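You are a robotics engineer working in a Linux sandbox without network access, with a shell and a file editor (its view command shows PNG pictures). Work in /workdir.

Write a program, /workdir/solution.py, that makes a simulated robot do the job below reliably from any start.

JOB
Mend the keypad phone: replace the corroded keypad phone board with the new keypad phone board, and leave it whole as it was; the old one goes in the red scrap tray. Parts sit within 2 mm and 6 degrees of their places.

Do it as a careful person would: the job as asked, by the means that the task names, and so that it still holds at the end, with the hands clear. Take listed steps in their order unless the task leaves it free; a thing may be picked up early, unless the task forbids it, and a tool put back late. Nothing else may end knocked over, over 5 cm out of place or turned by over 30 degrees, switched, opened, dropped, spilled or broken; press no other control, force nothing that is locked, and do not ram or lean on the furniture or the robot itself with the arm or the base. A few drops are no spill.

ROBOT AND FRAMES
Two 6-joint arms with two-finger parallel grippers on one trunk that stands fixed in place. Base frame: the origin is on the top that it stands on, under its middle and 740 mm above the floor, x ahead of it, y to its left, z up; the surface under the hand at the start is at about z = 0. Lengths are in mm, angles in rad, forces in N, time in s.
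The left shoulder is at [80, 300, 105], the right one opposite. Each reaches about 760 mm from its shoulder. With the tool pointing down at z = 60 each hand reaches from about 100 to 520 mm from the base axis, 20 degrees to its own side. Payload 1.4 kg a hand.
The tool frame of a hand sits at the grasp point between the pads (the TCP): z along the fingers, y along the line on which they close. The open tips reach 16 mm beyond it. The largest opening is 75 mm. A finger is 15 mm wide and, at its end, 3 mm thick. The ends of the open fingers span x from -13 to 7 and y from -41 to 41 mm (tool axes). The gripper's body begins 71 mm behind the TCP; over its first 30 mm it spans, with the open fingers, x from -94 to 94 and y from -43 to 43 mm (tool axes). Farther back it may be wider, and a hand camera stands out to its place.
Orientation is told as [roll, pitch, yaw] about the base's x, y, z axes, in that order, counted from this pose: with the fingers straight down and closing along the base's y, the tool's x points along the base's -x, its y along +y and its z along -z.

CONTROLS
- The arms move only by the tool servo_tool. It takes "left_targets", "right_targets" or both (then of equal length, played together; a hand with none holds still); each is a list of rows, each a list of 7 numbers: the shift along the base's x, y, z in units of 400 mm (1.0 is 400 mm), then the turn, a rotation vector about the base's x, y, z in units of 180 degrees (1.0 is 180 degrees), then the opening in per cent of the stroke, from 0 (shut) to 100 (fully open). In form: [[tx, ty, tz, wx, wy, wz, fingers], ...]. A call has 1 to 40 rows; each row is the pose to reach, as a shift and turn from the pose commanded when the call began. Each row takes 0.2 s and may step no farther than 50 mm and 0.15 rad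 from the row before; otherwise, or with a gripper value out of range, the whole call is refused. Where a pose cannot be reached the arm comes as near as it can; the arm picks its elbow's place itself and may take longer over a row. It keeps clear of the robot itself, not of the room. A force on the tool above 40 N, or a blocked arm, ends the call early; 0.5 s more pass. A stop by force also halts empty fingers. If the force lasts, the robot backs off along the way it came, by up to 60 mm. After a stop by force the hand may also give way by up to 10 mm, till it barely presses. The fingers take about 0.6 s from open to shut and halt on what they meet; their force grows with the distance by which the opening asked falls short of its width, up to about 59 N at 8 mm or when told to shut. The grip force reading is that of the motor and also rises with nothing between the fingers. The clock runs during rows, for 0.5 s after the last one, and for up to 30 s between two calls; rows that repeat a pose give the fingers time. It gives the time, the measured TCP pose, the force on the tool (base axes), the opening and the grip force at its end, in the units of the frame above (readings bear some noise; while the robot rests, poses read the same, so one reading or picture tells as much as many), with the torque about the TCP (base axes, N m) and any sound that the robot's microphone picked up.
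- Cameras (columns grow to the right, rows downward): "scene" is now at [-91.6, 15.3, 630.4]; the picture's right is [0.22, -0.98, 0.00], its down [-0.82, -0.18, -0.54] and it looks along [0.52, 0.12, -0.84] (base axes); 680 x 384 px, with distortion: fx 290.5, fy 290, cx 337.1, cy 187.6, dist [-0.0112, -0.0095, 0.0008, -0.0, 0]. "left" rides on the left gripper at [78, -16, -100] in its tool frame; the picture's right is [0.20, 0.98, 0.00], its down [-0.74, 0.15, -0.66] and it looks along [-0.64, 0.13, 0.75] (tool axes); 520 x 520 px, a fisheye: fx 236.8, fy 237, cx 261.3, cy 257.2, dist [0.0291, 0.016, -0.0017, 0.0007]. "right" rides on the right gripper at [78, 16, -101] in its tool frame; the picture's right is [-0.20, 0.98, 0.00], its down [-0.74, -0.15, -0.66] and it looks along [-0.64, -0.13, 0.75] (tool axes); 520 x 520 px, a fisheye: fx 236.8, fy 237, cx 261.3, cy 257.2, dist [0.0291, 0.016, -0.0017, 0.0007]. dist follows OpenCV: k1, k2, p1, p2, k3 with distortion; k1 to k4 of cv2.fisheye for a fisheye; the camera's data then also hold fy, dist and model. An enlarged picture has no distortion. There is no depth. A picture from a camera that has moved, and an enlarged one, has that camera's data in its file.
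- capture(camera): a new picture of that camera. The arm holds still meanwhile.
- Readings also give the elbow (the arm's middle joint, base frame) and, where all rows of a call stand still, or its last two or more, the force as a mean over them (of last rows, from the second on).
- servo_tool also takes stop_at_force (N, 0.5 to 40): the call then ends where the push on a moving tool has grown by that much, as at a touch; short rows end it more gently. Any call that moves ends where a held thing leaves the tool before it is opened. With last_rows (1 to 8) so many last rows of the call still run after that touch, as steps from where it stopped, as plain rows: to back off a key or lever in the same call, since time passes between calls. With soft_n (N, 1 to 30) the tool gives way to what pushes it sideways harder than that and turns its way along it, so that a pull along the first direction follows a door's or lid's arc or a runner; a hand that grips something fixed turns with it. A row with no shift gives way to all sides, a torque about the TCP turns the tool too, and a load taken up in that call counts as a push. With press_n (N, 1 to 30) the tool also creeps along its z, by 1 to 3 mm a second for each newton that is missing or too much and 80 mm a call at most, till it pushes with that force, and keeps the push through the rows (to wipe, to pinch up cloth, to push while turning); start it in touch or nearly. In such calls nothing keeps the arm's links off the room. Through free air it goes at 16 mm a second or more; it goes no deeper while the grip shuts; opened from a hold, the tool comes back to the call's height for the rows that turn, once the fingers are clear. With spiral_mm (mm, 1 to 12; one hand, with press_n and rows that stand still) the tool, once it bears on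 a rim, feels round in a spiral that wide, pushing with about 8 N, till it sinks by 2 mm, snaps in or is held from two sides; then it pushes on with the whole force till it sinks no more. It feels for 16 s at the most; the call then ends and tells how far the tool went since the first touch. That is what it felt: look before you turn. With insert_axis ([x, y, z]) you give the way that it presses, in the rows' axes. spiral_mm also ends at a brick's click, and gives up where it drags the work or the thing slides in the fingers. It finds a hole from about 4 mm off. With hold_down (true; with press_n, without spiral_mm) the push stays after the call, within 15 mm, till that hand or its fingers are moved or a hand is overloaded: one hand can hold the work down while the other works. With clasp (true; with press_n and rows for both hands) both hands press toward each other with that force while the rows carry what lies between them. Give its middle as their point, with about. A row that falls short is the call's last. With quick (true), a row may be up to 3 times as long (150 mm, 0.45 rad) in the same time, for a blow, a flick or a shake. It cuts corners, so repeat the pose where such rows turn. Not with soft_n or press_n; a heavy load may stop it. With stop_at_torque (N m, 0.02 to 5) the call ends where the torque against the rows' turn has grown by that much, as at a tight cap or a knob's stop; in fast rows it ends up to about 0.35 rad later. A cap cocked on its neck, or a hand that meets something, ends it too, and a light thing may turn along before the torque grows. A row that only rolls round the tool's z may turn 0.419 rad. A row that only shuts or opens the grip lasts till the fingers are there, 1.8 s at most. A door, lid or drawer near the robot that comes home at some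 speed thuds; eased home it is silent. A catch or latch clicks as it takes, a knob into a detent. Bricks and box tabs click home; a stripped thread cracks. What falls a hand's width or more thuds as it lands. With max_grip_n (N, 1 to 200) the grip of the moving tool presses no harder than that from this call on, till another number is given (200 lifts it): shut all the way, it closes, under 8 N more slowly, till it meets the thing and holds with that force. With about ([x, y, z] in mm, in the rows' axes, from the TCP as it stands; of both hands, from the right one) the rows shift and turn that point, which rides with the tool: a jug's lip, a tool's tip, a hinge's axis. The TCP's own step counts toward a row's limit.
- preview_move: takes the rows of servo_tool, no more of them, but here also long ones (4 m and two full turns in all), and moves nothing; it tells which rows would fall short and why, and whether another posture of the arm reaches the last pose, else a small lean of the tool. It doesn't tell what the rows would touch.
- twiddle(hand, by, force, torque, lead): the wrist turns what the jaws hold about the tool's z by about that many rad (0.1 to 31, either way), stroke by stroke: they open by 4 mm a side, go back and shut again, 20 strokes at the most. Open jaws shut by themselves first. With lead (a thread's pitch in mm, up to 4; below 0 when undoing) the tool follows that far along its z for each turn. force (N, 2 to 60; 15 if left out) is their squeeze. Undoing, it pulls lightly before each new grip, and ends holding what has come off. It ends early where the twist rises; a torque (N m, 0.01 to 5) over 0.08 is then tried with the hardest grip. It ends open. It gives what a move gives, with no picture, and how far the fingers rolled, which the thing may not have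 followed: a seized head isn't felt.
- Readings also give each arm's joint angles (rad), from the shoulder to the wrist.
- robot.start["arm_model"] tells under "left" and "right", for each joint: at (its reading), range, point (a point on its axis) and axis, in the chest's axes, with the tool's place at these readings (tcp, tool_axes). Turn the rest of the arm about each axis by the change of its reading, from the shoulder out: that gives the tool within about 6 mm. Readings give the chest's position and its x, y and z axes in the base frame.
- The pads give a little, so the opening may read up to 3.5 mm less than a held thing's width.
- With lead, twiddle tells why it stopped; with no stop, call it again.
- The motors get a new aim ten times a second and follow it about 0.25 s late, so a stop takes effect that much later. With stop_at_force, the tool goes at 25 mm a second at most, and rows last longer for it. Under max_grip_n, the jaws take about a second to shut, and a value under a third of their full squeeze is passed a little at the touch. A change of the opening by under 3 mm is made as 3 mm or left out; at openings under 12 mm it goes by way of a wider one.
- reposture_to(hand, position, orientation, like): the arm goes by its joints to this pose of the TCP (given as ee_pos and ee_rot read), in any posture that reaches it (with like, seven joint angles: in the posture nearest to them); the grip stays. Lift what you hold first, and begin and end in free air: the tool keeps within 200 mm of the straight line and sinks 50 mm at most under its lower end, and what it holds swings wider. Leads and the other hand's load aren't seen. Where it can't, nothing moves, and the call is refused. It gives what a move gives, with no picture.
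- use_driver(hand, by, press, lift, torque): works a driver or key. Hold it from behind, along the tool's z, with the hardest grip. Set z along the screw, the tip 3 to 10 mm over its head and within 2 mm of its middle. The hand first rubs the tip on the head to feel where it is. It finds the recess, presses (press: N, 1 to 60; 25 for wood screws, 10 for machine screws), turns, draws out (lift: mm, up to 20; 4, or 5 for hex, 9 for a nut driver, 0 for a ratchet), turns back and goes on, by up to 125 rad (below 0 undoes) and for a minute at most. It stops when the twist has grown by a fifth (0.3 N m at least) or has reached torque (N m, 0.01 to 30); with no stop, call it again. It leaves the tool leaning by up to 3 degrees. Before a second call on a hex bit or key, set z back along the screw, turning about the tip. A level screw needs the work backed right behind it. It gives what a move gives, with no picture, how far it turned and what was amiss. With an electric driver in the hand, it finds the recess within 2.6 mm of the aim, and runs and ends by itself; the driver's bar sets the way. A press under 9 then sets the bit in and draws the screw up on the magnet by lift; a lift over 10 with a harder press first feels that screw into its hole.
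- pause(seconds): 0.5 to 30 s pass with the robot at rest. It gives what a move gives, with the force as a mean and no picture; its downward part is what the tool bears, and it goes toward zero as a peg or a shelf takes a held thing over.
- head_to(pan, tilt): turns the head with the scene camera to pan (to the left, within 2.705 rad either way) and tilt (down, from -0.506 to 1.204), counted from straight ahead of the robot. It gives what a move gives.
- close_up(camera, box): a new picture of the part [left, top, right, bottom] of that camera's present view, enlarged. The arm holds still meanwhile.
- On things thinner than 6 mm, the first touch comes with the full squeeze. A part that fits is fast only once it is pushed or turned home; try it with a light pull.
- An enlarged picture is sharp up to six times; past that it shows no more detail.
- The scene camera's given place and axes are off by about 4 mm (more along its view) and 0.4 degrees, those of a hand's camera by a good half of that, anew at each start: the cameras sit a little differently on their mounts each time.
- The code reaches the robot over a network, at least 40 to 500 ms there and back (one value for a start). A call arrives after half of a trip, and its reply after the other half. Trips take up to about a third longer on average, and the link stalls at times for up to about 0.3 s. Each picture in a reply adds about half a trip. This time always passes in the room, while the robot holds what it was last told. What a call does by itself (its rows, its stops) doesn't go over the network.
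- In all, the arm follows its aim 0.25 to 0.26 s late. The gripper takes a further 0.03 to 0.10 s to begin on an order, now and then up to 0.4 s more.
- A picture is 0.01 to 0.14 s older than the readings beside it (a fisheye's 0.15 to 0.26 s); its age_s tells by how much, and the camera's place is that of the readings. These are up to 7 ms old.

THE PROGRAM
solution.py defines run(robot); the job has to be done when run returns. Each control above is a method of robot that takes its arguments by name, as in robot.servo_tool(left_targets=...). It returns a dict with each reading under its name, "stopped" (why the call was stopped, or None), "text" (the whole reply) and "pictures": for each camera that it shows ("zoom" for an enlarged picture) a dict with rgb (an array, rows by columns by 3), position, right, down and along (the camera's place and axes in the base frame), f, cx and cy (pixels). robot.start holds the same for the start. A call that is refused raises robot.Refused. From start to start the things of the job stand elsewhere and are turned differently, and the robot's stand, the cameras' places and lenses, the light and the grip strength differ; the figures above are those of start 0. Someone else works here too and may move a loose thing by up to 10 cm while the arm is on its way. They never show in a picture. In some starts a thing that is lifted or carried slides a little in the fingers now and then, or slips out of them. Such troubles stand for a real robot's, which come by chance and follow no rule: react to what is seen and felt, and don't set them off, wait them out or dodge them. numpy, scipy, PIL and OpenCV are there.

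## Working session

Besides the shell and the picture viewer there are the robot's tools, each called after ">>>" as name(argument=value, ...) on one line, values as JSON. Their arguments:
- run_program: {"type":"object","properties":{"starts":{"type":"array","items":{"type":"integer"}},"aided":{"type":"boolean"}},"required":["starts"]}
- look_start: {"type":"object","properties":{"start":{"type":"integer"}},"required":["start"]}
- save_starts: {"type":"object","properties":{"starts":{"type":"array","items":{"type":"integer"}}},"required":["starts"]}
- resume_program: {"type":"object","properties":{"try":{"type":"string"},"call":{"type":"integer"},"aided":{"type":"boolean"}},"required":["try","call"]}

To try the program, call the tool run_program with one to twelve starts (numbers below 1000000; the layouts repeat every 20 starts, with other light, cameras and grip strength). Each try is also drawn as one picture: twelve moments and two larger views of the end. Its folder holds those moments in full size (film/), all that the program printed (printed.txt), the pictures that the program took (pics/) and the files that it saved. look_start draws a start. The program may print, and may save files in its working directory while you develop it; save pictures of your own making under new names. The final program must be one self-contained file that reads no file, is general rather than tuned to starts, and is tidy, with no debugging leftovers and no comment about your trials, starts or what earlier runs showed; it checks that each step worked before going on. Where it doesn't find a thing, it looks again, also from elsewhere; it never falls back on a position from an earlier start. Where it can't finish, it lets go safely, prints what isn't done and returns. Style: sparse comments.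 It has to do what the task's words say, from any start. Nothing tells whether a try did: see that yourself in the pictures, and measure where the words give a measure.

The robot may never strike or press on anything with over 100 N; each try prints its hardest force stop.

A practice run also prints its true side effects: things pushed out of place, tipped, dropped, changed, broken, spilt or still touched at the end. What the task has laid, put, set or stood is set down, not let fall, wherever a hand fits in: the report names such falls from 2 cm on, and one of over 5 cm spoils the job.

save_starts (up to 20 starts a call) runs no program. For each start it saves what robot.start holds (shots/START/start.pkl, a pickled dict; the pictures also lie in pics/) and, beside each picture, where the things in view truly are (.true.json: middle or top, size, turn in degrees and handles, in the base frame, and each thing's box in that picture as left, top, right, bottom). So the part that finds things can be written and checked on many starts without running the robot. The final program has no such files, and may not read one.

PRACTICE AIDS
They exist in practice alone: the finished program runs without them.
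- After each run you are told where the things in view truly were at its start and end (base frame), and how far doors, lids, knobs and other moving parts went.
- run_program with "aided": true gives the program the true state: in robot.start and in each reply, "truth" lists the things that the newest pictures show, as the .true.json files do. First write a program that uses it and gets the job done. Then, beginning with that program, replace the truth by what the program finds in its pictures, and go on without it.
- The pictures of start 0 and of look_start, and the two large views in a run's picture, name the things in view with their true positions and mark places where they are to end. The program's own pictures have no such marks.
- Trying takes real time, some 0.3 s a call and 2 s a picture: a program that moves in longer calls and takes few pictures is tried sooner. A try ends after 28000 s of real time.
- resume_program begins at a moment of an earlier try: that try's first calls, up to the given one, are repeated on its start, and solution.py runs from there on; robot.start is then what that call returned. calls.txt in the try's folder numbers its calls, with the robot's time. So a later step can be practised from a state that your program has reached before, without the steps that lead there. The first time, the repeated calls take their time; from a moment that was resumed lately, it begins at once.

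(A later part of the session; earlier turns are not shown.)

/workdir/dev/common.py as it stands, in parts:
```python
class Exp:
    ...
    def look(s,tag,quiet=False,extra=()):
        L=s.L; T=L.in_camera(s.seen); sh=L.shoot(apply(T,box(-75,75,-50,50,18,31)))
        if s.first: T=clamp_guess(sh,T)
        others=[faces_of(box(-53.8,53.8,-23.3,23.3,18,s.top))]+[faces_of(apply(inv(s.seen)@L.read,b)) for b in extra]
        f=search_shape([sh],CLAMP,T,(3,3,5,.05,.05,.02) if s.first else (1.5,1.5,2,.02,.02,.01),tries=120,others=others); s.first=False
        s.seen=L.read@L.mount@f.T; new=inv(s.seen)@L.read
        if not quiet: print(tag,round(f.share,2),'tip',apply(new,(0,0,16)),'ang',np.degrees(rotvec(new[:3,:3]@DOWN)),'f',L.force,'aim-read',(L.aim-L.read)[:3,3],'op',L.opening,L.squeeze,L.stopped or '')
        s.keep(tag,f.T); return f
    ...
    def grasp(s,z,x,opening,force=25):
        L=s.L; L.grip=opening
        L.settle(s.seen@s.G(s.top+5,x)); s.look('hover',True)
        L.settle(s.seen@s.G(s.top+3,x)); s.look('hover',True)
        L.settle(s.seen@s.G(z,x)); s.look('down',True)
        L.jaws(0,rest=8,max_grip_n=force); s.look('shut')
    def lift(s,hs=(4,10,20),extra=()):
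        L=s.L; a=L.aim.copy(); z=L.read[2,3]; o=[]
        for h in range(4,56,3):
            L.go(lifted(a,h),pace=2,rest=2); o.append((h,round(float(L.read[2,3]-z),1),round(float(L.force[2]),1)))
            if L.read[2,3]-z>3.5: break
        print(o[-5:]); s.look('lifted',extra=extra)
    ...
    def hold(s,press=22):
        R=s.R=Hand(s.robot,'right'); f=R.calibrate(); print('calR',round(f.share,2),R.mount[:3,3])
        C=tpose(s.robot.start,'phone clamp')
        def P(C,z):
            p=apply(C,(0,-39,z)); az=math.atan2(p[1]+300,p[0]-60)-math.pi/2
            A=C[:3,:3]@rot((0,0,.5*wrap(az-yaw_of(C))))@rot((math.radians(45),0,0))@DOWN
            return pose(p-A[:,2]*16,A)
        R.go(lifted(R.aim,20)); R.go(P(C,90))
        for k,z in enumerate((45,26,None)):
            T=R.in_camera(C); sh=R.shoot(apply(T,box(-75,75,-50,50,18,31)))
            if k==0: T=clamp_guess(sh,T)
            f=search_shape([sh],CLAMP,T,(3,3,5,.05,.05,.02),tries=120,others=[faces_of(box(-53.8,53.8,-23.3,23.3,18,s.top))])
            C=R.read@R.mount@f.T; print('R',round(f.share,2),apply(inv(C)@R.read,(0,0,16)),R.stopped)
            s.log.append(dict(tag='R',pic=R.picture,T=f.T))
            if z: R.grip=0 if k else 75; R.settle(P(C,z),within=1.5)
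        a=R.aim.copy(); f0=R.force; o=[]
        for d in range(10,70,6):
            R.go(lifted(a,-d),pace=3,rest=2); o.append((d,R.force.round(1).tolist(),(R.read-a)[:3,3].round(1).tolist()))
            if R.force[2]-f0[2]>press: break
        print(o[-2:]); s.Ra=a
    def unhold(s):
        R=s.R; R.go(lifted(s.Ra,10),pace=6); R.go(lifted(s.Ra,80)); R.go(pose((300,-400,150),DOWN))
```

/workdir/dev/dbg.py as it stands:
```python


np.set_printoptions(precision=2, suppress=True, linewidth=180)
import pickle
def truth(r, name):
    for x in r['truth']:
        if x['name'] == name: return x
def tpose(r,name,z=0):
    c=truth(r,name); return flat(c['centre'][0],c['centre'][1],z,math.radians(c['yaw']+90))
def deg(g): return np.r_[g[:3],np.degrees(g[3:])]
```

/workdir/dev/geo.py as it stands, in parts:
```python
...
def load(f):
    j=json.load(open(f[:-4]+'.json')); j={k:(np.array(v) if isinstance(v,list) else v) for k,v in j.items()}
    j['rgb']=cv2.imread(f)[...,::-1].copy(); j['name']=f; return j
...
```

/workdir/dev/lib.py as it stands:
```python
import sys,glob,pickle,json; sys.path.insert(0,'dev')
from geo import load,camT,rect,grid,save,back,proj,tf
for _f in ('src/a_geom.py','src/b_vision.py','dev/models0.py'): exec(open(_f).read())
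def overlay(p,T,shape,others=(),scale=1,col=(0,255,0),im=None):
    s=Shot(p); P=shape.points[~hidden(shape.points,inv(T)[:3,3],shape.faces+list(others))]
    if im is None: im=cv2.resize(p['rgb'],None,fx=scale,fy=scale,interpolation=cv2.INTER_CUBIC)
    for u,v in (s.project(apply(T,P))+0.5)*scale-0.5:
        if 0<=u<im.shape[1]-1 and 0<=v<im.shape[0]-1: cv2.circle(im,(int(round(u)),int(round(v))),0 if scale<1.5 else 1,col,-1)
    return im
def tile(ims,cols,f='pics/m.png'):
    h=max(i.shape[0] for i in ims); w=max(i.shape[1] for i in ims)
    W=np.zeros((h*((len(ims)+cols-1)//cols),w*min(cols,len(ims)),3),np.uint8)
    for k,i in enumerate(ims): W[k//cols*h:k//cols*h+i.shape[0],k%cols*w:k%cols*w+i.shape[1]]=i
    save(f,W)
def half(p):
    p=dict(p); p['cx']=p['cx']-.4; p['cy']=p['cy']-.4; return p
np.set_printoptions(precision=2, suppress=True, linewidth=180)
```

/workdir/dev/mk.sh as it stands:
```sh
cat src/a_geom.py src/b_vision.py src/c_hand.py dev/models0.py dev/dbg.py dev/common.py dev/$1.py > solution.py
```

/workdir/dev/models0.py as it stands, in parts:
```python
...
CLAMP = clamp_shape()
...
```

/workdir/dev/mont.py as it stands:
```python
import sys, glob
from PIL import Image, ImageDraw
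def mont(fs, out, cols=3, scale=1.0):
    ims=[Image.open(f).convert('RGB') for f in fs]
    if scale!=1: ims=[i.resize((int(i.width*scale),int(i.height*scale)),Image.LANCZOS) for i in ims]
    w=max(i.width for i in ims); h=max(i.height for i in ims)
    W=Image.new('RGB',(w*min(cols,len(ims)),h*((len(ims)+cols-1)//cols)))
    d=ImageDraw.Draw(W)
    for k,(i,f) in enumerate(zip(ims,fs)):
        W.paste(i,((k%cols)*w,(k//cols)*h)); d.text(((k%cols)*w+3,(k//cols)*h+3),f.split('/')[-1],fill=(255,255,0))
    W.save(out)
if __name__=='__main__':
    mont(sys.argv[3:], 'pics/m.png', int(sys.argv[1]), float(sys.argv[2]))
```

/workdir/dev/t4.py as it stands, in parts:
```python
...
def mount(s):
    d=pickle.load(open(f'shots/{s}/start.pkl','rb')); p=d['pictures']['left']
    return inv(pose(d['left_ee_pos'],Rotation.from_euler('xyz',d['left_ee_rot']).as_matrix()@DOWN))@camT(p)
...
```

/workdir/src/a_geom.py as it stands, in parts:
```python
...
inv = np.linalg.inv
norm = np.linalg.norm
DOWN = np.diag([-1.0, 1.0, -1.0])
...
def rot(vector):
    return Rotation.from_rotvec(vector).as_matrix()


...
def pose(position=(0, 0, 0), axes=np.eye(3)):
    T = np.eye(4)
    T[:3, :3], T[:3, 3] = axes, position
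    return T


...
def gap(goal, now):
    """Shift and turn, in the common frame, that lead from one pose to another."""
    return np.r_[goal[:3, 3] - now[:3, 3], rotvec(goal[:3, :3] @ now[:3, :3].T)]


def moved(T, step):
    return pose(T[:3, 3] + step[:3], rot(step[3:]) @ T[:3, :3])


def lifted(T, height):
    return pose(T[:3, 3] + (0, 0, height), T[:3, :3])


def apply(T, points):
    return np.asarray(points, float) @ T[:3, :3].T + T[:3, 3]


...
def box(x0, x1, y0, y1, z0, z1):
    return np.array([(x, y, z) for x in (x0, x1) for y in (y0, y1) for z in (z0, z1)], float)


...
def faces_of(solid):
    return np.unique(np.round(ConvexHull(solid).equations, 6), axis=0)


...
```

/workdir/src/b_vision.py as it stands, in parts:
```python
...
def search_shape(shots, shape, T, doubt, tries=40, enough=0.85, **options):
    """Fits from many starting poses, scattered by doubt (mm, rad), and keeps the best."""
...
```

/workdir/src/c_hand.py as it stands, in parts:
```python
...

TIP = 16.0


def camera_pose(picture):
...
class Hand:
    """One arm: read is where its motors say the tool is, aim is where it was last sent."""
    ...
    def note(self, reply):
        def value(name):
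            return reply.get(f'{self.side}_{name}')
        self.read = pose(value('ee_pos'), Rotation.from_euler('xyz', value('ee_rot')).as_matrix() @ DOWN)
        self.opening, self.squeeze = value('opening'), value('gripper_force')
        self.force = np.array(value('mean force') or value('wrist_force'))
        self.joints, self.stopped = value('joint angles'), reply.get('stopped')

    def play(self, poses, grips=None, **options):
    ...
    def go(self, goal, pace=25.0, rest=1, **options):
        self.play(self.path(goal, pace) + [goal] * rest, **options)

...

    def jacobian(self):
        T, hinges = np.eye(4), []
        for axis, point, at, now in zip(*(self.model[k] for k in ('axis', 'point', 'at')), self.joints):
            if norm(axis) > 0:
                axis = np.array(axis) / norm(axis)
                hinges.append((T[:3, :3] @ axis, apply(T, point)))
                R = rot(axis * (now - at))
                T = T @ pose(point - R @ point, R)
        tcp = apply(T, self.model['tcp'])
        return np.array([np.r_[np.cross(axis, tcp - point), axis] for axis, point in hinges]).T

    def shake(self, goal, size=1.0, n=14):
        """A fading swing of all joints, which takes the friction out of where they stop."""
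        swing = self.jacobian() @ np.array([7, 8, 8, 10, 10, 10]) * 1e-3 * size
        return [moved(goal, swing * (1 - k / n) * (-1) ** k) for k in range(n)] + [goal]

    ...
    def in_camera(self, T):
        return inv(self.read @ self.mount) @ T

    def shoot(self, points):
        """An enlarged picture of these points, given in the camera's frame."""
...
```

>>> run_program(starts=[0,3,5,9], aided=true)

```text
start 0: the program ran to its end; ended at 66 s after 30 calls; force stops 0; side effects: keypad frame is still touched; keypad back is still touched; picture: runs/012_start0/film.png
truly, at the start (base frame, mm): phone clamp middle [302.0, 92.0, 18.0], turned -109.0 degrees; new keypad phone board middle [332.0, 281.0, 15.0], turned -89.0 degrees; blue front shell middle [302.0, 92.0, 22.0], turned -109.0 degrees; black middle frame middle [302.0, 92.0, 26.0], turned -109.0 degrees; blue battery cover middle [302.0, 92.0, 31.0], turned -109.0 degrees; red scrap tray inside top [338.0, -159.0, 8.0], turned -89.0 degrees; red scrap tray middle [338.0, -159.0, 14.0], turned -89.0 degrees; water damage lesson board middle [354.0, 111.0, 7.0], turned -89.0 degrees; leaflet middle [640.0, 186.0, 133.0], turned -89.0 degrees
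truly, at the end (base frame, mm): phone clamp middle [305.0, 91.0, 20.0], turned -109.0 degrees; new keypad phone board middle [332.0, 281.0, 15.0], turned -89.0 degrees; blue front shell middle [305.0, 91.0, 24.0], turned -109.0 degrees; black middle frame middle [305.0, 91.0, 29.0], turned -109.0 degrees; blue battery cover middle [305.0, 91.0, 34.0], turned -109.0 degrees; red scrap tray inside top [338.0, -159.0, 8.0], turned -89.0 degrees; water damage lesson board middle [354.0, 111.0, 7.0], turned -89.0 degrees; red scrap tray middle [338.0, -159.0, 14.0], turned -89.0 degrees; leaflet middle [640.0, 186.0, 133.0], turned -89.0 degrees
cal 0.98 [ 76.39 -16.48 -99.43]
shut 1.0 tip [-0.08 -0.15 23.69] ang [-0.11 -0.01 -0.01] f [ 0.28 -0.13 -0.04] aim-read [ 0.25  0.02 -0.23] op 46.7 40.3 
[(16, 0.8, -11.2), (19, 1.2, -14.1), (22, 2.0, -12.0), (25, 2.2, -14.1), (28, 4.1, -14.6)]
lifted 1.0 tip [-0.11 -0.15 23.87] ang [0.08 0.21 0.08] f [ -1.72   1.14 -14.64] aim-read [-1.45 -0.08 23.67] op 46.7 40.8

start 3: the program ran to its end; ended at 73 s after 33 calls; force stops 0; side effects: keypad frame is still touched; keypad back is still touched; picture: runs/012_start3/film.png
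truly, at the start (base frame, mm): phone clamp middle [409.0, 55.0, 18.0], turned -70.0 degrees; new keypad phone board middle [318.0, 261.0, 15.0], turned -88.0 degrees; blue front shell middle [409.0, 55.0, 22.0], turned -70.0 degrees; black middle frame middle [409.0, 55.0, 26.0], turned -70.0 degrees; blue battery cover middle [409.0, 55.0, 31.0], turned -70.0 degrees; red scrap tray inside top [336.0, -179.0, 8.0], turned -88.0 degrees; red scrap tray middle [336.0, -179.0, 14.0], turned -88.0 degrees; water damage lesson board middle [345.0, 92.0, 7.0], turned -88.0 degrees; leaflet middle [635.0, 100.0, 133.0], turned -90.0 degrees
truly, at the end (base frame, mm): phone clamp middle [411.0, 55.0, 20.0], turned -70.0 degrees; new keypad phone board middle [318.0, 261.0, 15.0], turned -88.0 degrees; blue front shell middle [411.0, 55.0, 24.0], turned -70.0 degrees; black middle frame middle [411.0, 55.0, 28.0], turned -70.0 degrees; blue battery cover middle [411.0, 55.0, 34.0], turned -70.0 degrees; red scrap tray inside top [336.0, -179.0, 8.0], turned -88.0 degrees; water damage lesson board middle [345.0, 92.0, 7.0], turned -88.0 degrees; red scrap tray middle [336.0, -179.0, 14.0], turned -88.0 degrees; leaflet middle [635.0, 100.0, 133.0], turned -90.0 degrees
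cal 0.99 [ 73.31 -15.19 -96.88]
shut 0.92 tip [-0.64 -0.07 25.06] ang [ 0.18 -0.04 -0.21] f [-0.1  -0.04  0.34] aim-read [ 0.21 -1.01 -0.24] op 46.6 49.8 
[(28, 2.4, -10.6), (31, 3.0, -10.8), (34, 3.3, -12.9), (37, 3.5, -13.9), (40, 4.4, -14.1)]
lifted 0.88 tip [-0.69 -0.05 25.23] ang [ 0.38  0.91 -0.22] f [ -3.81   1.7  -14.06] aim-read [-1.69 -2.21 35.36] op 46.6 50.6

start 5: the program ran to its end; ended at 73 s after 30 calls; force stops 0; side effects: keypad frame is still touched; keypad back is still touched; picture: runs/012_start5/film.png
truly, at the start (base frame, mm): phone clamp middle [365.0, 175.0, 18.0], turned -79.0 degrees; new keypad phone board middle [281.0, 371.0, 15.0], turned -90.0 degrees; blue front shell middle [365.0, 175.0, 22.0], turned -79.0 degrees; black middle frame middle [365.0, 175.0, 26.0], turned -79.0 degrees; blue battery cover middle [365.0, 175.0, 31.0], turned -79.0 degrees; red scrap tray inside top [279.0, -69.0, 8.0], turned -90.0 degrees; water damage lesson board middle [300.0, 201.0, 7.0], turned -90.0 degrees; leaflet middle [583.0, 259.0, 133.0], turned -89.0 degrees; red scrap tray middle [279.0, -69.0, 14.0], turned -90.0 degrees
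truly, at the end (base frame, mm): phone clamp middle [368.0, 178.0, 21.0], turned -79.0 degrees; new keypad phone board middle [281.0, 371.0, 15.0], turned -90.0 degrees; blue front shell middle [368.0, 178.0, 25.0], turned -79.0 degrees; black middle frame middle [368.0, 178.0, 29.0], turned -79.0 degrees; blue battery cover middle [368.0, 177.0, 35.0], turned -79.0 degrees; red scrap tray inside top [279.0, -69.0, 8.0], turned -90.0 degrees; water damage lesson board middle [300.0, 201.0, 7.0], turned -90.0 degrees; leaflet middle [583.0, 259.0, 133.0], turned -89.0 degrees; red scrap tray middle [279.0, -69.0, 14.0], turned -90.0 degrees
cal 0.98 [  76.08  -17.64 -102.35]
shut 1.0 tip [-0.9  -0.15 23.72] ang [-0.12  0.02  0.15] f [ 0.6  -0.34  0.34] aim-read [0.03 0.36 0.19] op 46.8 41.2 
[(19, 1.4, -11.6), (22, 1.4, -12.7), (25, 2.0, -14.4), (28, 3.2, -14.4), (31, 4.7, -14.6)]
lifted 0.99 tip [-0.92 -0.12 24.32] ang [0.99 0.5  0.22] f [ -2.05   0.47 -14.62] aim-read [-1.57 -2.24 26.49] op 46.8 41.8

start 9: the program ran to its end; ended at 39 s after 24 calls; force stops 0; side effects: keypad frame is still touched; keypad back is still touched; picture: runs/012_start9/film.png
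truly, at the start (base frame, mm): phone clamp middle [336.0, 150.0, 18.0], turned -70.0 degrees; new keypad phone board middle [322.0, 271.0, 15.0], turned -88.0 degrees; blue front shell middle [336.0, 150.0, 22.0], turned -70.0 degrees; black middle frame middle [336.0, 150.0, 26.0], turned -70.0 degrees; blue battery cover middle [336.0, 150.0, 31.0], turned -70.0 degrees; red scrap tray inside top [334.0, -169.0, 8.0], turned -88.0 degrees; red scrap tray middle [334.0, -169.0, 14.0], turned -88.0 degrees; water damage lesson board middle [347.0, 101.0, 7.0], turned -88.0 degrees; leaflet middle [642.0, 136.0, 133.0], turned -91.0 degrees
truly, at the end (base frame, mm): phone clamp middle [338.0, 155.0, 21.0], turned -71.0 degrees; new keypad phone board middle [322.0, 271.0, 15.0], turned -88.0 degrees; blue front shell middle [338.0, 155.0, 25.0], turned -71.0 degrees; black middle frame middle [338.0, 155.0, 29.0], turned -71.0 degrees; blue battery cover middle [338.0, 155.0, 35.0], turned -70.0 degrees; red scrap tray inside top [334.0, -169.0, 8.0], turned -88.0 degrees; water damage lesson board middle [347.0, 101.0, 7.0], turned -88.0 degrees; red scrap tray middle [334.0, -169.0, 14.0], turned -88.0 degrees; leaflet middle [642.0, 136.0, 133.0], turned -91.0 degrees
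cal 0.98 [  80.38  -14.34 -100.  ]
shut 0.97 tip [ 0.3  -0.16 24.65] ang [-0.32 -0.08  0.24] f [ 0.26 -0.28  0.03] aim-read [-0.37  0.49  0.13] op 46.7 45.6 
[(19, 1.6, -11.6), (22, 2.0, -13.1), (25, 2.4, -12.4), (28, 3.1, -14.0), (31, 4.6, -14.1)]
lifted 0.92 tip [ 0.24 -0.16 24.89] ang [-0.4   0.12  0.28] f [ -0.15  -0.12 -14.06] aim-read [-0.47 -4.21 26.53] op 46.7 45.5
```

```bash
cd /workdir && sed -i "s/        self.joints, self.stopped = /        self.moment = np.array(value('moment'))\n        self.joints, self.stopped = /" src/c_hand.py && cat > dev/e9.py <<'E'
def run(robot):
    out=[]
    for side,sg in (('left',1),('right',-1)):
        H=Hand(robot,side); H.grip=0
        for R,p in ((DOWN,(300,sg*400,0)),(rot((0,0,.5*sg))@rot((-sg*.5,-.3,0))@DOWN,(400,sg*330,0))):
            if side=='right': p=(p[0],p[1]+70,0)
            else: p=(p[0],p[1]+20,0)
            G=pose(p,R); H.go(lifted(G,70)); H.go(lifted(G,10),pace=3,stop_at_force=4); a=H.aim.copy()
            for d in ((0,0,-8),(0,0,-16),(0,0,-24),(0,0,-32),(6,0,-32),(-6,0,-32),(0,6,-32),(0,-6,-32),(0,0,-32),(0,0,-24),(0,0,-16),(0,0,-8)):
                H.go(moved(a,np.r_[d,0,0,0]),pace=4,rest=3); out.append((side,H.aim,H.read,H.jacobian(),H.force,H.moment,H.joints))
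            H.go(lifted(G,70))
    pickle.dump(out,open('log.pkl','wb'))
E
sh dev/mk.sh e9
```

```text
(no output)
```

>>> run_program(starts=[0,8], aided=true)

```text
start 0: the program ran to its end; ended at 115 s after 60 calls; force stops 0; side effects: none; picture: runs/013_start0/film.png
truly, at the start (base frame, mm): phone clamp middle [302.0, 92.0, 18.0], turned -109.0 degrees; new keypad phone board middle [332.0, 281.0, 15.0], turned -89.0 degrees; blue front shell middle [302.0, 92.0, 22.0], turned -109.0 degrees; black middle frame middle [302.0, 92.0, 26.0], turned -109.0 degrees; blue battery cover middle [302.0, 92.0, 31.0], turned -109.0 degrees; red scrap tray inside top [338.0, -159.0, 8.0], turned -89.0 degrees; red scrap tray middle [338.0, -159.0, 14.0], turned -89.0 degrees; water damage lesson board middle [354.0, 111.0, 7.0], turned -89.0 degrees; leaflet middle [640.0, 186.0, 133.0], turned -89.0 degrees
truly, at the end (base frame, mm): phone clamp middle [303.0, 92.0, 18.0], turned -109.0 degrees; new keypad phone board middle [332.0, 281.0, 15.0], turned -89.0 degrees; blue front shell middle [303.0, 92.0, 22.0], turned -109.0 degrees; black middle frame middle [303.0, 92.0, 26.0], turned -109.0 degrees; blue battery cover middle [303.0, 92.0, 31.0], turned -109.0 degrees; red scrap tray inside top [339.0, -159.0, 8.0], turned -89.0 degrees; red scrap tray middle [339.0, -159.0, 14.0], turned -89.0 degrees; water damage lesson board middle [355.0, 111.0, 7.0], turned -89.0 degrees; leaflet middle [640.0, 186.0, 133.0], turned -89.0 degrees

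start 8: the program ran to its end; ended at 117 s after 60 calls; force stops 0; side effects: none; picture: runs/013_start8/film.png
truly, at the start (base frame, mm): phone clamp middle [323.0, 82.0, 18.0], turned -108.0 degrees; new keypad phone board middle [339.0, 322.0, 15.0], turned -91.0 degrees; blue front shell middle [323.0, 82.0, 22.0], turned -108.0 degrees; black middle frame middle [323.0, 82.0, 26.0], turned -108.0 degrees; blue battery cover middle [323.0, 82.0, 31.0], turned -108.0 degrees; red scrap tray inside top [335.0, -118.0, 8.0], turned -91.0 degrees; water damage lesson board middle [357.0, 151.0, 7.0], turned -91.0 degrees; red scrap tray middle [335.0, -118.0, 14.0], turned -91.0 degrees; leaflet middle [635.0, 150.0, 133.0], turned -90.0 degrees
truly, at the end (base frame, mm): phone clamp middle [323.0, 82.0, 18.0], turned -108.0 degrees; new keypad phone board middle [339.0, 322.0, 15.0], turned -90.0 degrees; blue front shell middle [323.0, 82.0, 22.0], turned -108.0 degrees; black middle frame middle [323.0, 82.0, 26.0], turned -108.0 degrees; blue battery cover middle [323.0, 82.0, 31.0], turned -108.0 degrees; red scrap tray inside top [335.0, -118.0, 8.0], turned -90.0 degrees; red scrap tray middle [335.0, -118.0, 14.0], turned -90.0 degrees; water damage lesson board middle [358.0, 152.0, 7.0], turned -90.0 degrees; leaflet middle [635.0, 150.0, 133.0], turned -90.0 degrees
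```

```bash
cd /workdir && cat > dev/t11.py <<'E'
exec(open('dev/lib.py').read())
for s in (0,8):
  out=pickle.load(open(f'runs/013_start{s}/log.pkl','rb'))
  for g in range(4):
    A=[];B=[]
    for side,aim,read,J,F,M,q in out[12*g:12*g+12]:
        dq=np.linalg.solve(J,gap(aim,read)); tau=-J.T@np.r_[F/1000,M]; A.append(dq);B.append(tau)
        if s==0 and g in(1,2): print(F,M,gap(aim,read)[:3],dq*1000,tau)
    A=np.array(A);B=np.array(B)
    print(s,g,'K',np.array([np.polyfit(A[:,j],B[:,j],1)[0] for j in range(6)]),'off',np.array([np.polyfit(A[:,j],B[:,j],1)[1] for j in range(6)]))
E
python3 dev/t11.py
```

```text
0 0 K [33.15 87.75 71.36  7.55  5.54  7.45] off [-0.35 -0.16  0.27 -0.24  0.02 -0.06]
[-1.56  2.29  7.57] [ 0.03  0.09 -0.01] [ 0.1  0.1 -7.5] [  5.63  14.31  11.48 -24.15  13.73   1.44] [ 0.85  2.25  1.72  0.12  0.15 -0.06]
[-3.86  3.34 12.39] [ 0.04  0.1  -0.01] [  0.4  -0.1 -15. ] [ 11.73  30.19  21.22 -47.18  25.54   0.25] [ 1.32  3.62  2.39 -0.05  0.31 -0.09]
[-6.1   4.49 16.38] [ 0.04  0.14 -0.01] [  0.6  -0.5 -22.5] [ 19.83  46.87  28.21 -66.04  41.36  -0.32] [ 1.83  4.69  2.85 -0.24  0.42 -0.13]
[-9.63  5.95 21.7 ] [ 0.04  0.16 -0.04] [  0.7  -1.  -29.9] [ 26.47  62.35  38.08 -88.69  53.02  -2.1 ] [ 2.48  6.09  3.3  -0.59  0.58 -0.13]
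[-12.97   5.42  21.16] [ 0.09  0.14 -0.09] [  6.4  -0.8 -29.9] [ 32.7   75.56  23.32 -97.64  53.7    1.01] [ 2.42  5.67  2.04 -1.32  0.51 -0.01]
[-7.82  4.71 18.93] [ 0.    0.16 -0.05] [ -4.8  -1.  -29.8] [ 22.06  60.1   33.86 -55.76  55.21 -14.63] [ 1.96  5.3   3.03 -0.37  0.63 -0.16]
[-10.3    2.76  18.3 ] [ 0.    0.1  -0.03] [  0.8   4.1 -29.8] [ 23.36  65.09  21.81 -70.07  74.23 -22.22] [ 1.45  4.91  1.8  -1.09  0.88 -0.19]
[-10.26   7.55  21.2 ] [-0.03  0.16 -0.07] [  0.7  -6.3 -30.1] [ 40.55  65.94  34.53 -80.44  52.24   0.05] [ 3.02  5.92  3.22 -0.55  0.35 -0.06]
[-10.86   3.88  19.4 ] [ 0.02  0.17 -0.01] [  0.6  -0.9 -29.7] [ 27.52  68.05  27.44 -74.62  52.63 -16.72] [ 1.87  5.18  2.03 -1.08  0.67 -0.17]
[-8.75  3.11 13.06] [-0.03  0.05 -0.04] [  0.6  -0.9 -22.1] [ 27.5   52.24  11.75 -43.11  52.62 -16.75] [ 1.47  3.44  1.03 -0.93  0.42 -0.05]
[-5.98  1.23  7.02] [-0.03  0.01 -0.04] [  0.4  -0.5 -15.1] [ 19.74  37.59   4.17 -24.03  37.6  -15.49] [ 0.69  1.75  0.11 -0.79  0.26 -0.  ]
[-3.64  0.43  2.78] [-0.05 -0.03  0.02] [ 0.2 -0.1 -7.6] [  9.8   21.73  -2.19  -6.67  18.06 -12.83] [ 0.35  0.61 -0.35 -0.57  0.1  -0.02]
0 1 K [66.75 77.58 90.15  6.85 11.61  2.2 ] off [ 0.16  0.24  0.02 -0.24 -0.07 -0.07]
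[0.47 0.35 6.57] [-0.01 -0.01  0.01] [-1.3 -0.3 -6.5] [ -1.64   9.2   18.32 -24.53   0.32   0.36] [-0.11  1.51  1.37 -0.17  0.03 -0.01]
[ 2.08  0.11 12.91] [0.01 0.   0.03] [ -1.3  -0.2 -13.9] [ -0.87  23.5   34.48 -53.     0.52  -0.87] [-0.12  3.05  3.1  -0.07  0.    0.03]
[ 1.73 -0.03 19.13] [0.03 0.03 0.01] [ -1.4  -0.2 -21. ] [ -1.14  36.34  51.01 -81.38   0.63   0.86] [-0.05  4.37  4.11 -0.44 -0.04  0.01]
[ 1.66  0.44 24.31] [ 0.02  0.03 -0.01] [ -1.1   0.1 -28.4] [   0.31   50.06   67.62 -111.71    0.63    0.31] [-0.15  5.52  5.03 -0.68  0.01 -0.03]
[-1.49  0.31 23.43] [ 0.03 -0.04 -0.04] [  4.4   0.1 -28.1] [   1.27   58.06   53.76 -117.79   -0.66    3.26] [ 0.01  5.13  3.76 -1.4  -0.05 -0.05]
[ 1.41  0.01 24.42] [0.01 0.   0.  ] [ -6.4   0.2 -28.6] [ -2.23  53.43  69.55 -93.72  -1.    -2.25] [-0.04  5.54  5.15 -0.57 -0.08  0.  ]
[-1.25 -1.29 23.64] [ 0.02 -0.04  0.01] [ -1.2   3.7 -28.3] [  6.18  61.86  56.4  -98.14 -10.09   9.27] [ 0.33  5.19  4.08 -1.18 -0.35  0.08]
[-0.13  2.03 23.05] [-0.03 -0.06  0.04] [ -1.   -4.5 -28.5] [ -10.88   58.48   59.78 -106.18    9.37   -8.94] [-0.52  5.15  4.22 -0.98  0.24 -0.06]
[ 0.13 -0.8  24.42] [ 0.08 -0.04  0.01] [ -1.3  -0.4 -28.4] [   3.51   56.4    61.94 -105.51   10.56    8.45] [ 0.18  5.48  4.65 -0.93 -0.12  0.03]
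[ 0.3  -0.67 17.8 ] [ 0.02 -0.04  0.01] [ -1.1  -0.7 -21.2] [  1.36  44.78  43.73 -75.4    8.53   6.32] [ 0.14  4.02  3.48 -0.61 -0.14  0.03]
[-0.99 -0.54 11.19] [ 0.05 -0.04  0.02] [ -1.5  -0.9 -13.5] [ -1.22  30.42  26.5  -43.46   5.52   3.73] [ 0.14  2.45  1.81 -0.65 -0.1   0.04]
[-0.56 -0.02  5.67] [ 0.   -0.03 -0.01] [-1.1 -0.2 -6.5] [  1.51  19.76   8.19 -14.49   5.53   5.48] [ 0.03  1.24  0.9  -0.34 -0.03 -0.01]
0 2 K [47.76 84.53 69.98  8.55 11.66  5.32] off [ 0.    0.52  0.26 -0.01 -0.08 -0.01]
0 3 K [58.89 78.03 72.35  8.18  6.41 10.22] off [ 0.44  0.36  0.06  0.    0.1  -0.06]
8 0 K [45.81 80.61 63.95  7.8  -0.64 10.13] off [-0.14  0.49  0.23 -0.2  -0.11 -0.  ]
8 1 K [66.13 84.74 72.83  8.08  9.52  3.74] off [ 0.44 -0.06 -0.3  -0.12  0.04 -0.03]
8 2 K [57.95 80.34 67.93 10.07 15.67  6.63] off [ 0.07  0.51  0.17  0.   -0.03  0.  ]
8 3 K [58.44 71.15 54.89 10.62  8.74  7.29] off [ 0.49  0.69  0.55  0.12  0.04 -0.03]
```

```bash
cd /workdir && python3 - <<'E'
s=open('src/c_hand.py').read()
a=s.index("    def jacobian(self):"); b=s.index("    def shake(")
s=s[:a]+'''    def kinematics(self, joints):
        """The tool's pose (but for a fixed offset) and the Jacobian at these joint angles."""
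        T, hinges = pose((0, 0, 105)), []
        for axis, point, at, now in zip(*(self.model[k] for k in ('axis', 'point', 'at')), joints):
            if norm(axis) > 0:
                axis = np.array(axis) / norm(axis)
                hinges.append((T[:3, :3] @ axis, apply(T, point)))
                R = rot(axis * (now - at))
                T = T @ pose(point - R @ point, R)
        T = T @ pose(self.model['tcp'], np.transpose(self.model['tool_axes']))
        return T, np.array([np.r_[np.cross(axis, T[:3, 3] - point), axis] for axis, point in hinges]).T

    def bent(self, aim, force, point=(0, 0, TIP)):
        """The aim at which the soft joints exert this force at a point of the tool."""
        T, J = self.kinematics(self.joints)
        torque = J.T @ np.r_[force, np.cross(T[:3, :3] @ point, force)] / 1000
        return moved(aim, gap(self.kinematics(self.joints + np.insert(torque / STIFFNESS, 2, 0))[0], T))

'''+s[b:]
s=s.replace("self.jacobian() @","self.kinematics(self.joints)[1] @").replace("TIP = 16.0\n","TIP = 16.0\nSTIFFNESS = np.array([80, 80, 80, 10, 10, 10.0])\n")
open('src/c_hand.py','w').write(s)
s=open('dev/common.py').read()
a=s.index("        a=R.aim.copy(); f0=R.force"); b=s.index("    def unhold")
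s=s[:a]+'''        a=R.aim.copy(); R.go(lifted(a,-11),pace=3,rest=2); b=R.aim.copy(); r0=R.read
        R.play([R.bent(b,(0,0,-f)) for f in np.linspace(1,press,14)]+[R.bent(b,(0,0,-press))]*2); print('hold',R.force,deg(gap(R.read,r0)),R.stopped); s.Ra=a
        T=R.in_camera(C); sh=R.shoot(apply(T,box(-75,75,-50,50,18,31)))
        f=search_shape([sh],CLAMP,T,(3,3,5,.05,.05,.02),tries=120,others=[faces_of(box(-53.8,53.8,-23.3,23.3,18,s.top))]); print(apply(inv(R.mount@f.T),(0,0,16)))
'''+s[b:]
s=s.replace("print('R',round(f.share,2),apply(inv(C)@R.read,(0,0,16)),R.stopped)","pass")
s=s.replace("if L.read[2,3]-z>3.5: break","if L.read[2,3]-z>7: break").replace("range(4,56,3)","range(4,80,3)")
open('dev/common.py','w').write(s)
E
cat > dev/e8.py <<'E'
def run(robot):
    E=Exp(robot); L=E.L
    E.hold(22)
    L.go(E.seen@E.G(70)); E.look('first',True)
    E.grasp(24,0,54,45)
    E.lift(extra=[box(-54,54,-24,24,5,18)])
    robot.close_up(camera='scene',box=[250,100,450,260])
E
sh dev/mk.sh e8
```

```text
(no output)
```

>>> run_program(starts=[0,3,5,15], aided=true)

```text
start 0: the program ran to its end; ended at 86 s after 42 calls; force stops 0; side effects: keypad base is still touched; keypad frame is still touched; keypad back is still touched; picture: runs/014_start0/film.png
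truly, at the start (base frame, mm): phone clamp middle [302.0, 92.0, 18.0], turned -109.0 degrees; new keypad phone board middle [332.0, 281.0, 15.0], turned -89.0 degrees; blue front shell middle [302.0, 92.0, 22.0], turned -109.0 degrees; black middle frame middle [302.0, 92.0, 26.0], turned -109.0 degrees; blue battery cover middle [302.0, 92.0, 31.0], turned -109.0 degrees; red scrap tray inside top [338.0, -159.0, 8.0], turned -89.0 degrees; red scrap tray middle [338.0, -159.0, 14.0], turned -89.0 degrees; water damage lesson board middle [354.0, 111.0, 7.0], turned -89.0 degrees; leaflet middle [640.0, 186.0, 133.0], turned -89.0 degrees
truly, at the end (base frame, mm): phone clamp middle [305.0, 94.0, 18.0], turned -109.0 degrees; new keypad phone board middle [332.0, 281.0, 15.0], turned -89.0 degrees; blue front shell middle [305.0, 94.0, 22.0], turned -109.0 degrees; black middle frame middle [306.0, 92.0, 55.0], turned -109.0 degrees; blue battery cover middle [306.0, 92.0, 61.0], turned -109.0 degrees; corroded keypad phone board middle [305.0, 94.0, 24.0], turned -109.0 degrees; red scrap tray inside top [338.0, -159.0, 8.0], turned -89.0 degrees; water damage lesson board middle [354.0, 111.0, 7.0], turned -89.0 degrees; red scrap tray middle [338.0, -159.0, 14.0], turned -89.0 degrees; leaflet middle [640.0, 186.0, 133.0], turned -89.0 degrees
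cal 0.98 [ 76.39 -16.48 -99.43]
calR 0.99 [  77.26   14.2  -101.85]
hold [-1.39  2.8  20.04] [-2.8   7.4   1.9   2.03  0.49  1.15] stopped in row 16 (right hand): the arm was blocked (hand on something outside); the commanded pose is now the measured one
[ -0.28 -29.38  25.07]
shut 0.95 tip [-0.04 -0.16 24.06] ang [ 0.16 -0.18  0.29] f [-0.28  0.22  0.01] aim-read [ 0.41 -0.4   0.29] op 46.7 40.9 
[(19, 1.5, -13.2), (22, 1.8, -15.4), (25, 2.1, -16.2), (28, 3.1, -16.9), (31, 29.7, -1.0)]
lifted 0.95 tip [ 1.8  -1.24 53.74] ang [ 0.83 -1.    0.34] f [-0.06  0.08 -1.02] aim-read [-2.79 -1.    1.59] op 46.7 40.6

start 3: the program ran to its end; ended at 107 s after 46 calls; force stops 0; side effects: keypad base is still touched; keypad frame is still touched; keypad back is still touched; picture: runs/014_start3/film.png
truly, at the start (base frame, mm): phone clamp middle [409.0, 55.0, 18.0], turned -70.0 degrees; new keypad phone board middle [318.0, 261.0, 15.0], turned -88.0 degrees; blue front shell middle [409.0, 55.0, 22.0], turned -70.0 degrees; black middle frame middle [409.0, 55.0, 26.0], turned -70.0 degrees; blue battery cover middle [409.0, 55.0, 31.0], turned -70.0 degrees; red scrap tray inside top [336.0, -179.0, 8.0], turned -88.0 degrees; red scrap tray middle [336.0, -179.0, 14.0], turned -88.0 degrees; water damage lesson board middle [345.0, 92.0, 7.0], turned -88.0 degrees; leaflet middle [635.0, 100.0, 133.0], turned -90.0 degrees
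truly, at the end (base frame, mm): phone clamp middle [409.0, 55.0, 17.0], turned -70.0 degrees; new keypad phone board middle [318.0, 261.0, 15.0], turned -88.0 degrees; blue front shell middle [409.0, 55.0, 22.0], turned -70.0 degrees; black middle frame middle [409.0, 54.0, 40.0], turned -70.0 degrees; blue battery cover middle [409.0, 54.0, 46.0], turned -70.0 degrees; corroded keypad phone board middle [409.0, 55.0, 24.0], turned -70.0 degrees; red scrap tray inside top [336.0, -179.0, 8.0], turned -88.0 degrees; water damage lesson board middle [345.0, 92.0, 6.0], turned -88.0 degrees; red scrap tray middle [336.0, -179.0, 14.0], turned -88.0 degrees; leaflet middle [635.0, 100.0, 133.0], turned -90.0 degrees
cal 0.99 [ 73.31 -15.19 -96.87]
calR 0.98 [  79.67   16.39 -100.1 ]
hold [ 0.79  0.65 21.07] [-4.1  -3.3  -8.6  -1.22  1.25 -0.36] None
[  0.97 -38.33  19.  ]
shut 0.89 tip [ 0.31 -0.04 26.01] ang [ 0.09 -0.37 -0.05] f [ 1.36 -0.5   0.8 ] aim-read [-0.62 -0.34 -0.71] op 46.4 50.0 
[(19, 1.3, -8.2), (22, 1.6, -9.1), (25, 1.7, -10.7), (28, 1.9, -11.4), (31, 16.1, -1.8)]
lifted 0.88 tip [ 0.67 -0.55 40.97] ang [ 1.21  0.64 -0.16] f [ 1.52 -0.85 -1.84] aim-read [-1.12 -0.54 14.19] op 46.4 50.0

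start 5: the program ran to its end; ended at 92 s after 39 calls; force stops 0; side effects: keypad base is still touched; keypad frame is still touched; keypad back is still touched; picture: runs/014_start5/film.png
truly, at the start (base frame, mm): phone clamp middle [365.0, 175.0, 18.0], turned -79.0 degrees; new keypad phone board middle [281.0, 371.0, 15.0], turned -90.0 degrees; blue front shell middle [365.0, 175.0, 22.0], turned -79.0 degrees; black middle frame middle [365.0, 175.0, 26.0], turned -79.0 degrees; blue battery cover middle [365.0, 175.0, 31.0], turned -79.0 degrees; red scrap tray inside top [279.0, -69.0, 8.0], turned -90.0 degrees; water damage lesson board middle [300.0, 201.0, 7.0], turned -90.0 degrees; leaflet middle [583.0, 259.0, 133.0], turned -89.0 degrees; red scrap tray middle [279.0, -69.0, 14.0], turned -90.0 degrees
truly, at the end (base frame, mm): phone clamp middle [366.0, 176.0, 18.0], turned -79.0 degrees; new keypad phone board middle [281.0, 371.0, 15.0], turned -90.0 degrees; blue front shell middle [366.0, 176.0, 22.0], turned -79.0 degrees; black middle frame middle [367.0, 175.0, 45.0], turned -79.0 degrees; blue battery cover middle [367.0, 175.0, 51.0], turned -79.0 degrees; corroded keypad phone board middle [366.0, 175.0, 24.0], turned -79.0 degrees; red scrap tray inside top [279.0, -69.0, 8.0], turned -90.0 degrees; water damage lesson board middle [300.0, 201.0, 7.0], turned -90.0 degrees; red scrap tray middle [279.0, -69.0, 14.0], turned -90.0 degrees; leaflet middle [583.0, 259.0, 133.0], turned -89.0 degrees
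cal 0.98 [  76.08  -17.64 -102.35]
calR 0.98 [  77.28   15.31 -100.14]
hold [-0.75  0.18 21.6 ] [-0.5   2.5   1.2   1.26  0.14  0.3 ] stopped in row 16 (right hand): the arm was blocked (hand on something outside); the commanded pose is now the measured one
[  0.37 -35.71  19.42]
shut 0.96 tip [-0.83 -0.17 23.28] ang [-0.09  0.11  0.04] f [-1.18 -0.06  0.  ] aim-read [0.6  0.12 0.99] op 46.8 41.2 
[(13, 1.0, -8.1), (16, 1.2, -11.0), (19, 1.3, -11.9), (22, 1.7, -12.2), (25, 20.2, -1.3)]
lifted 0.97 tip [ 0.59 -1.19 42.88] ang [0.48 0.12 0.09] f [ 0.55 -0.04 -1.3 ] aim-read [-0.7   0.12  5.79] op 46.8 41.3

start 15: the program ran to its end; ended at 68 s after 36 calls; force stops 0; side effects: keypad base is still touched; keypad frame is still touched; keypad back is still touched; picture: runs/014_start15/film.png
truly, at the start (base frame, mm): phone clamp middle [363.0, 74.0, 18.0], turned -37.0 degrees; new keypad phone board middle [334.0, 214.0, 15.0], turned -91.0 degrees; blue front shell middle [363.0, 74.0, 22.0], turned -37.0 degrees; black middle frame middle [363.0, 74.0, 26.0], turned -37.0 degrees; blue battery cover middle [363.0, 74.0, 31.0], turned -37.0 degrees; red scrap tray inside top [326.0, -226.0, 8.0], turned -91.0 degrees; red scrap tray middle [326.0, -226.0, 14.0], turned -91.0 degrees; water damage lesson board middle [351.0, 44.0, 7.0], turned -91.0 degrees; leaflet middle [635.0, 50.0, 133.0], turned -90.0 degrees
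truly, at the end (base frame, mm): phone clamp middle [363.0, 73.0, 17.0], turned -37.0 degrees; new keypad phone board middle [334.0, 214.0, 15.0], turned -91.0 degrees; blue front shell middle [363.0, 73.0, 30.0], turned -37.0 degrees; black middle frame middle [363.0, 73.0, 34.0], turned -37.0 degrees; blue battery cover middle [363.0, 73.0, 39.0], turned -37.0 degrees; red scrap tray inside top [326.0, -226.0, 8.0], turned -91.0 degrees; water damage lesson board middle [351.0, 44.0, 6.0], turned -91.0 degrees; leaflet middle [635.0, 50.0, 133.0], turned -90.0 degrees; red scrap tray middle [326.0, -226.0, 14.0], turned -91.0 degrees
cal 0.98 [  81.41  -13.73 -101.85]
calR 0.98 [ 74.2   14.89 -96.97]
hold [ 0.54  1.14 20.21] [ -4.8   -3.1  -11.8   -1.71   1.87   0.06] None
[  2.07 -38.65  18.99]
shut 0.9 tip [-0.09 -0.05 23.77] ang [0.06 0.08 0.04] f [ 0.37 -0.14  0.16] aim-read [ 0.48 -0.95  0.2 ] op 46.6 42.7 
[(13, 0.9, -7.0), (16, 1.0, -8.1), (19, 1.3, -8.9), (22, 1.7, -10.9), (25, 8.7, -7.6)]
lifted 0.95 tip [-0.18  0.21 31.61] ang [1.04 0.07 0.08] f [-0.42  0.14 -7.59] aim-read [ 1.28 -1.35 16.5 ] op 46.6 42.1
```

```bash
cd /workdir && ls runs/014_start15/pics | tail -8; python3 dev/mont.py 3 1 $(ls runs/014_start15/pics/*.png | tail -3) $(ls runs/014_start0/pics/*.png | tail -3) $(ls runs/014_start15/pics/*.png | sed -n '7,9p')
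```

```text
031_zoom.json
031_zoom.png
033_zoom.json
033_zoom.png
044_zoom.json
044_zoom.png
045_zoom.json
045_zoom.png
```

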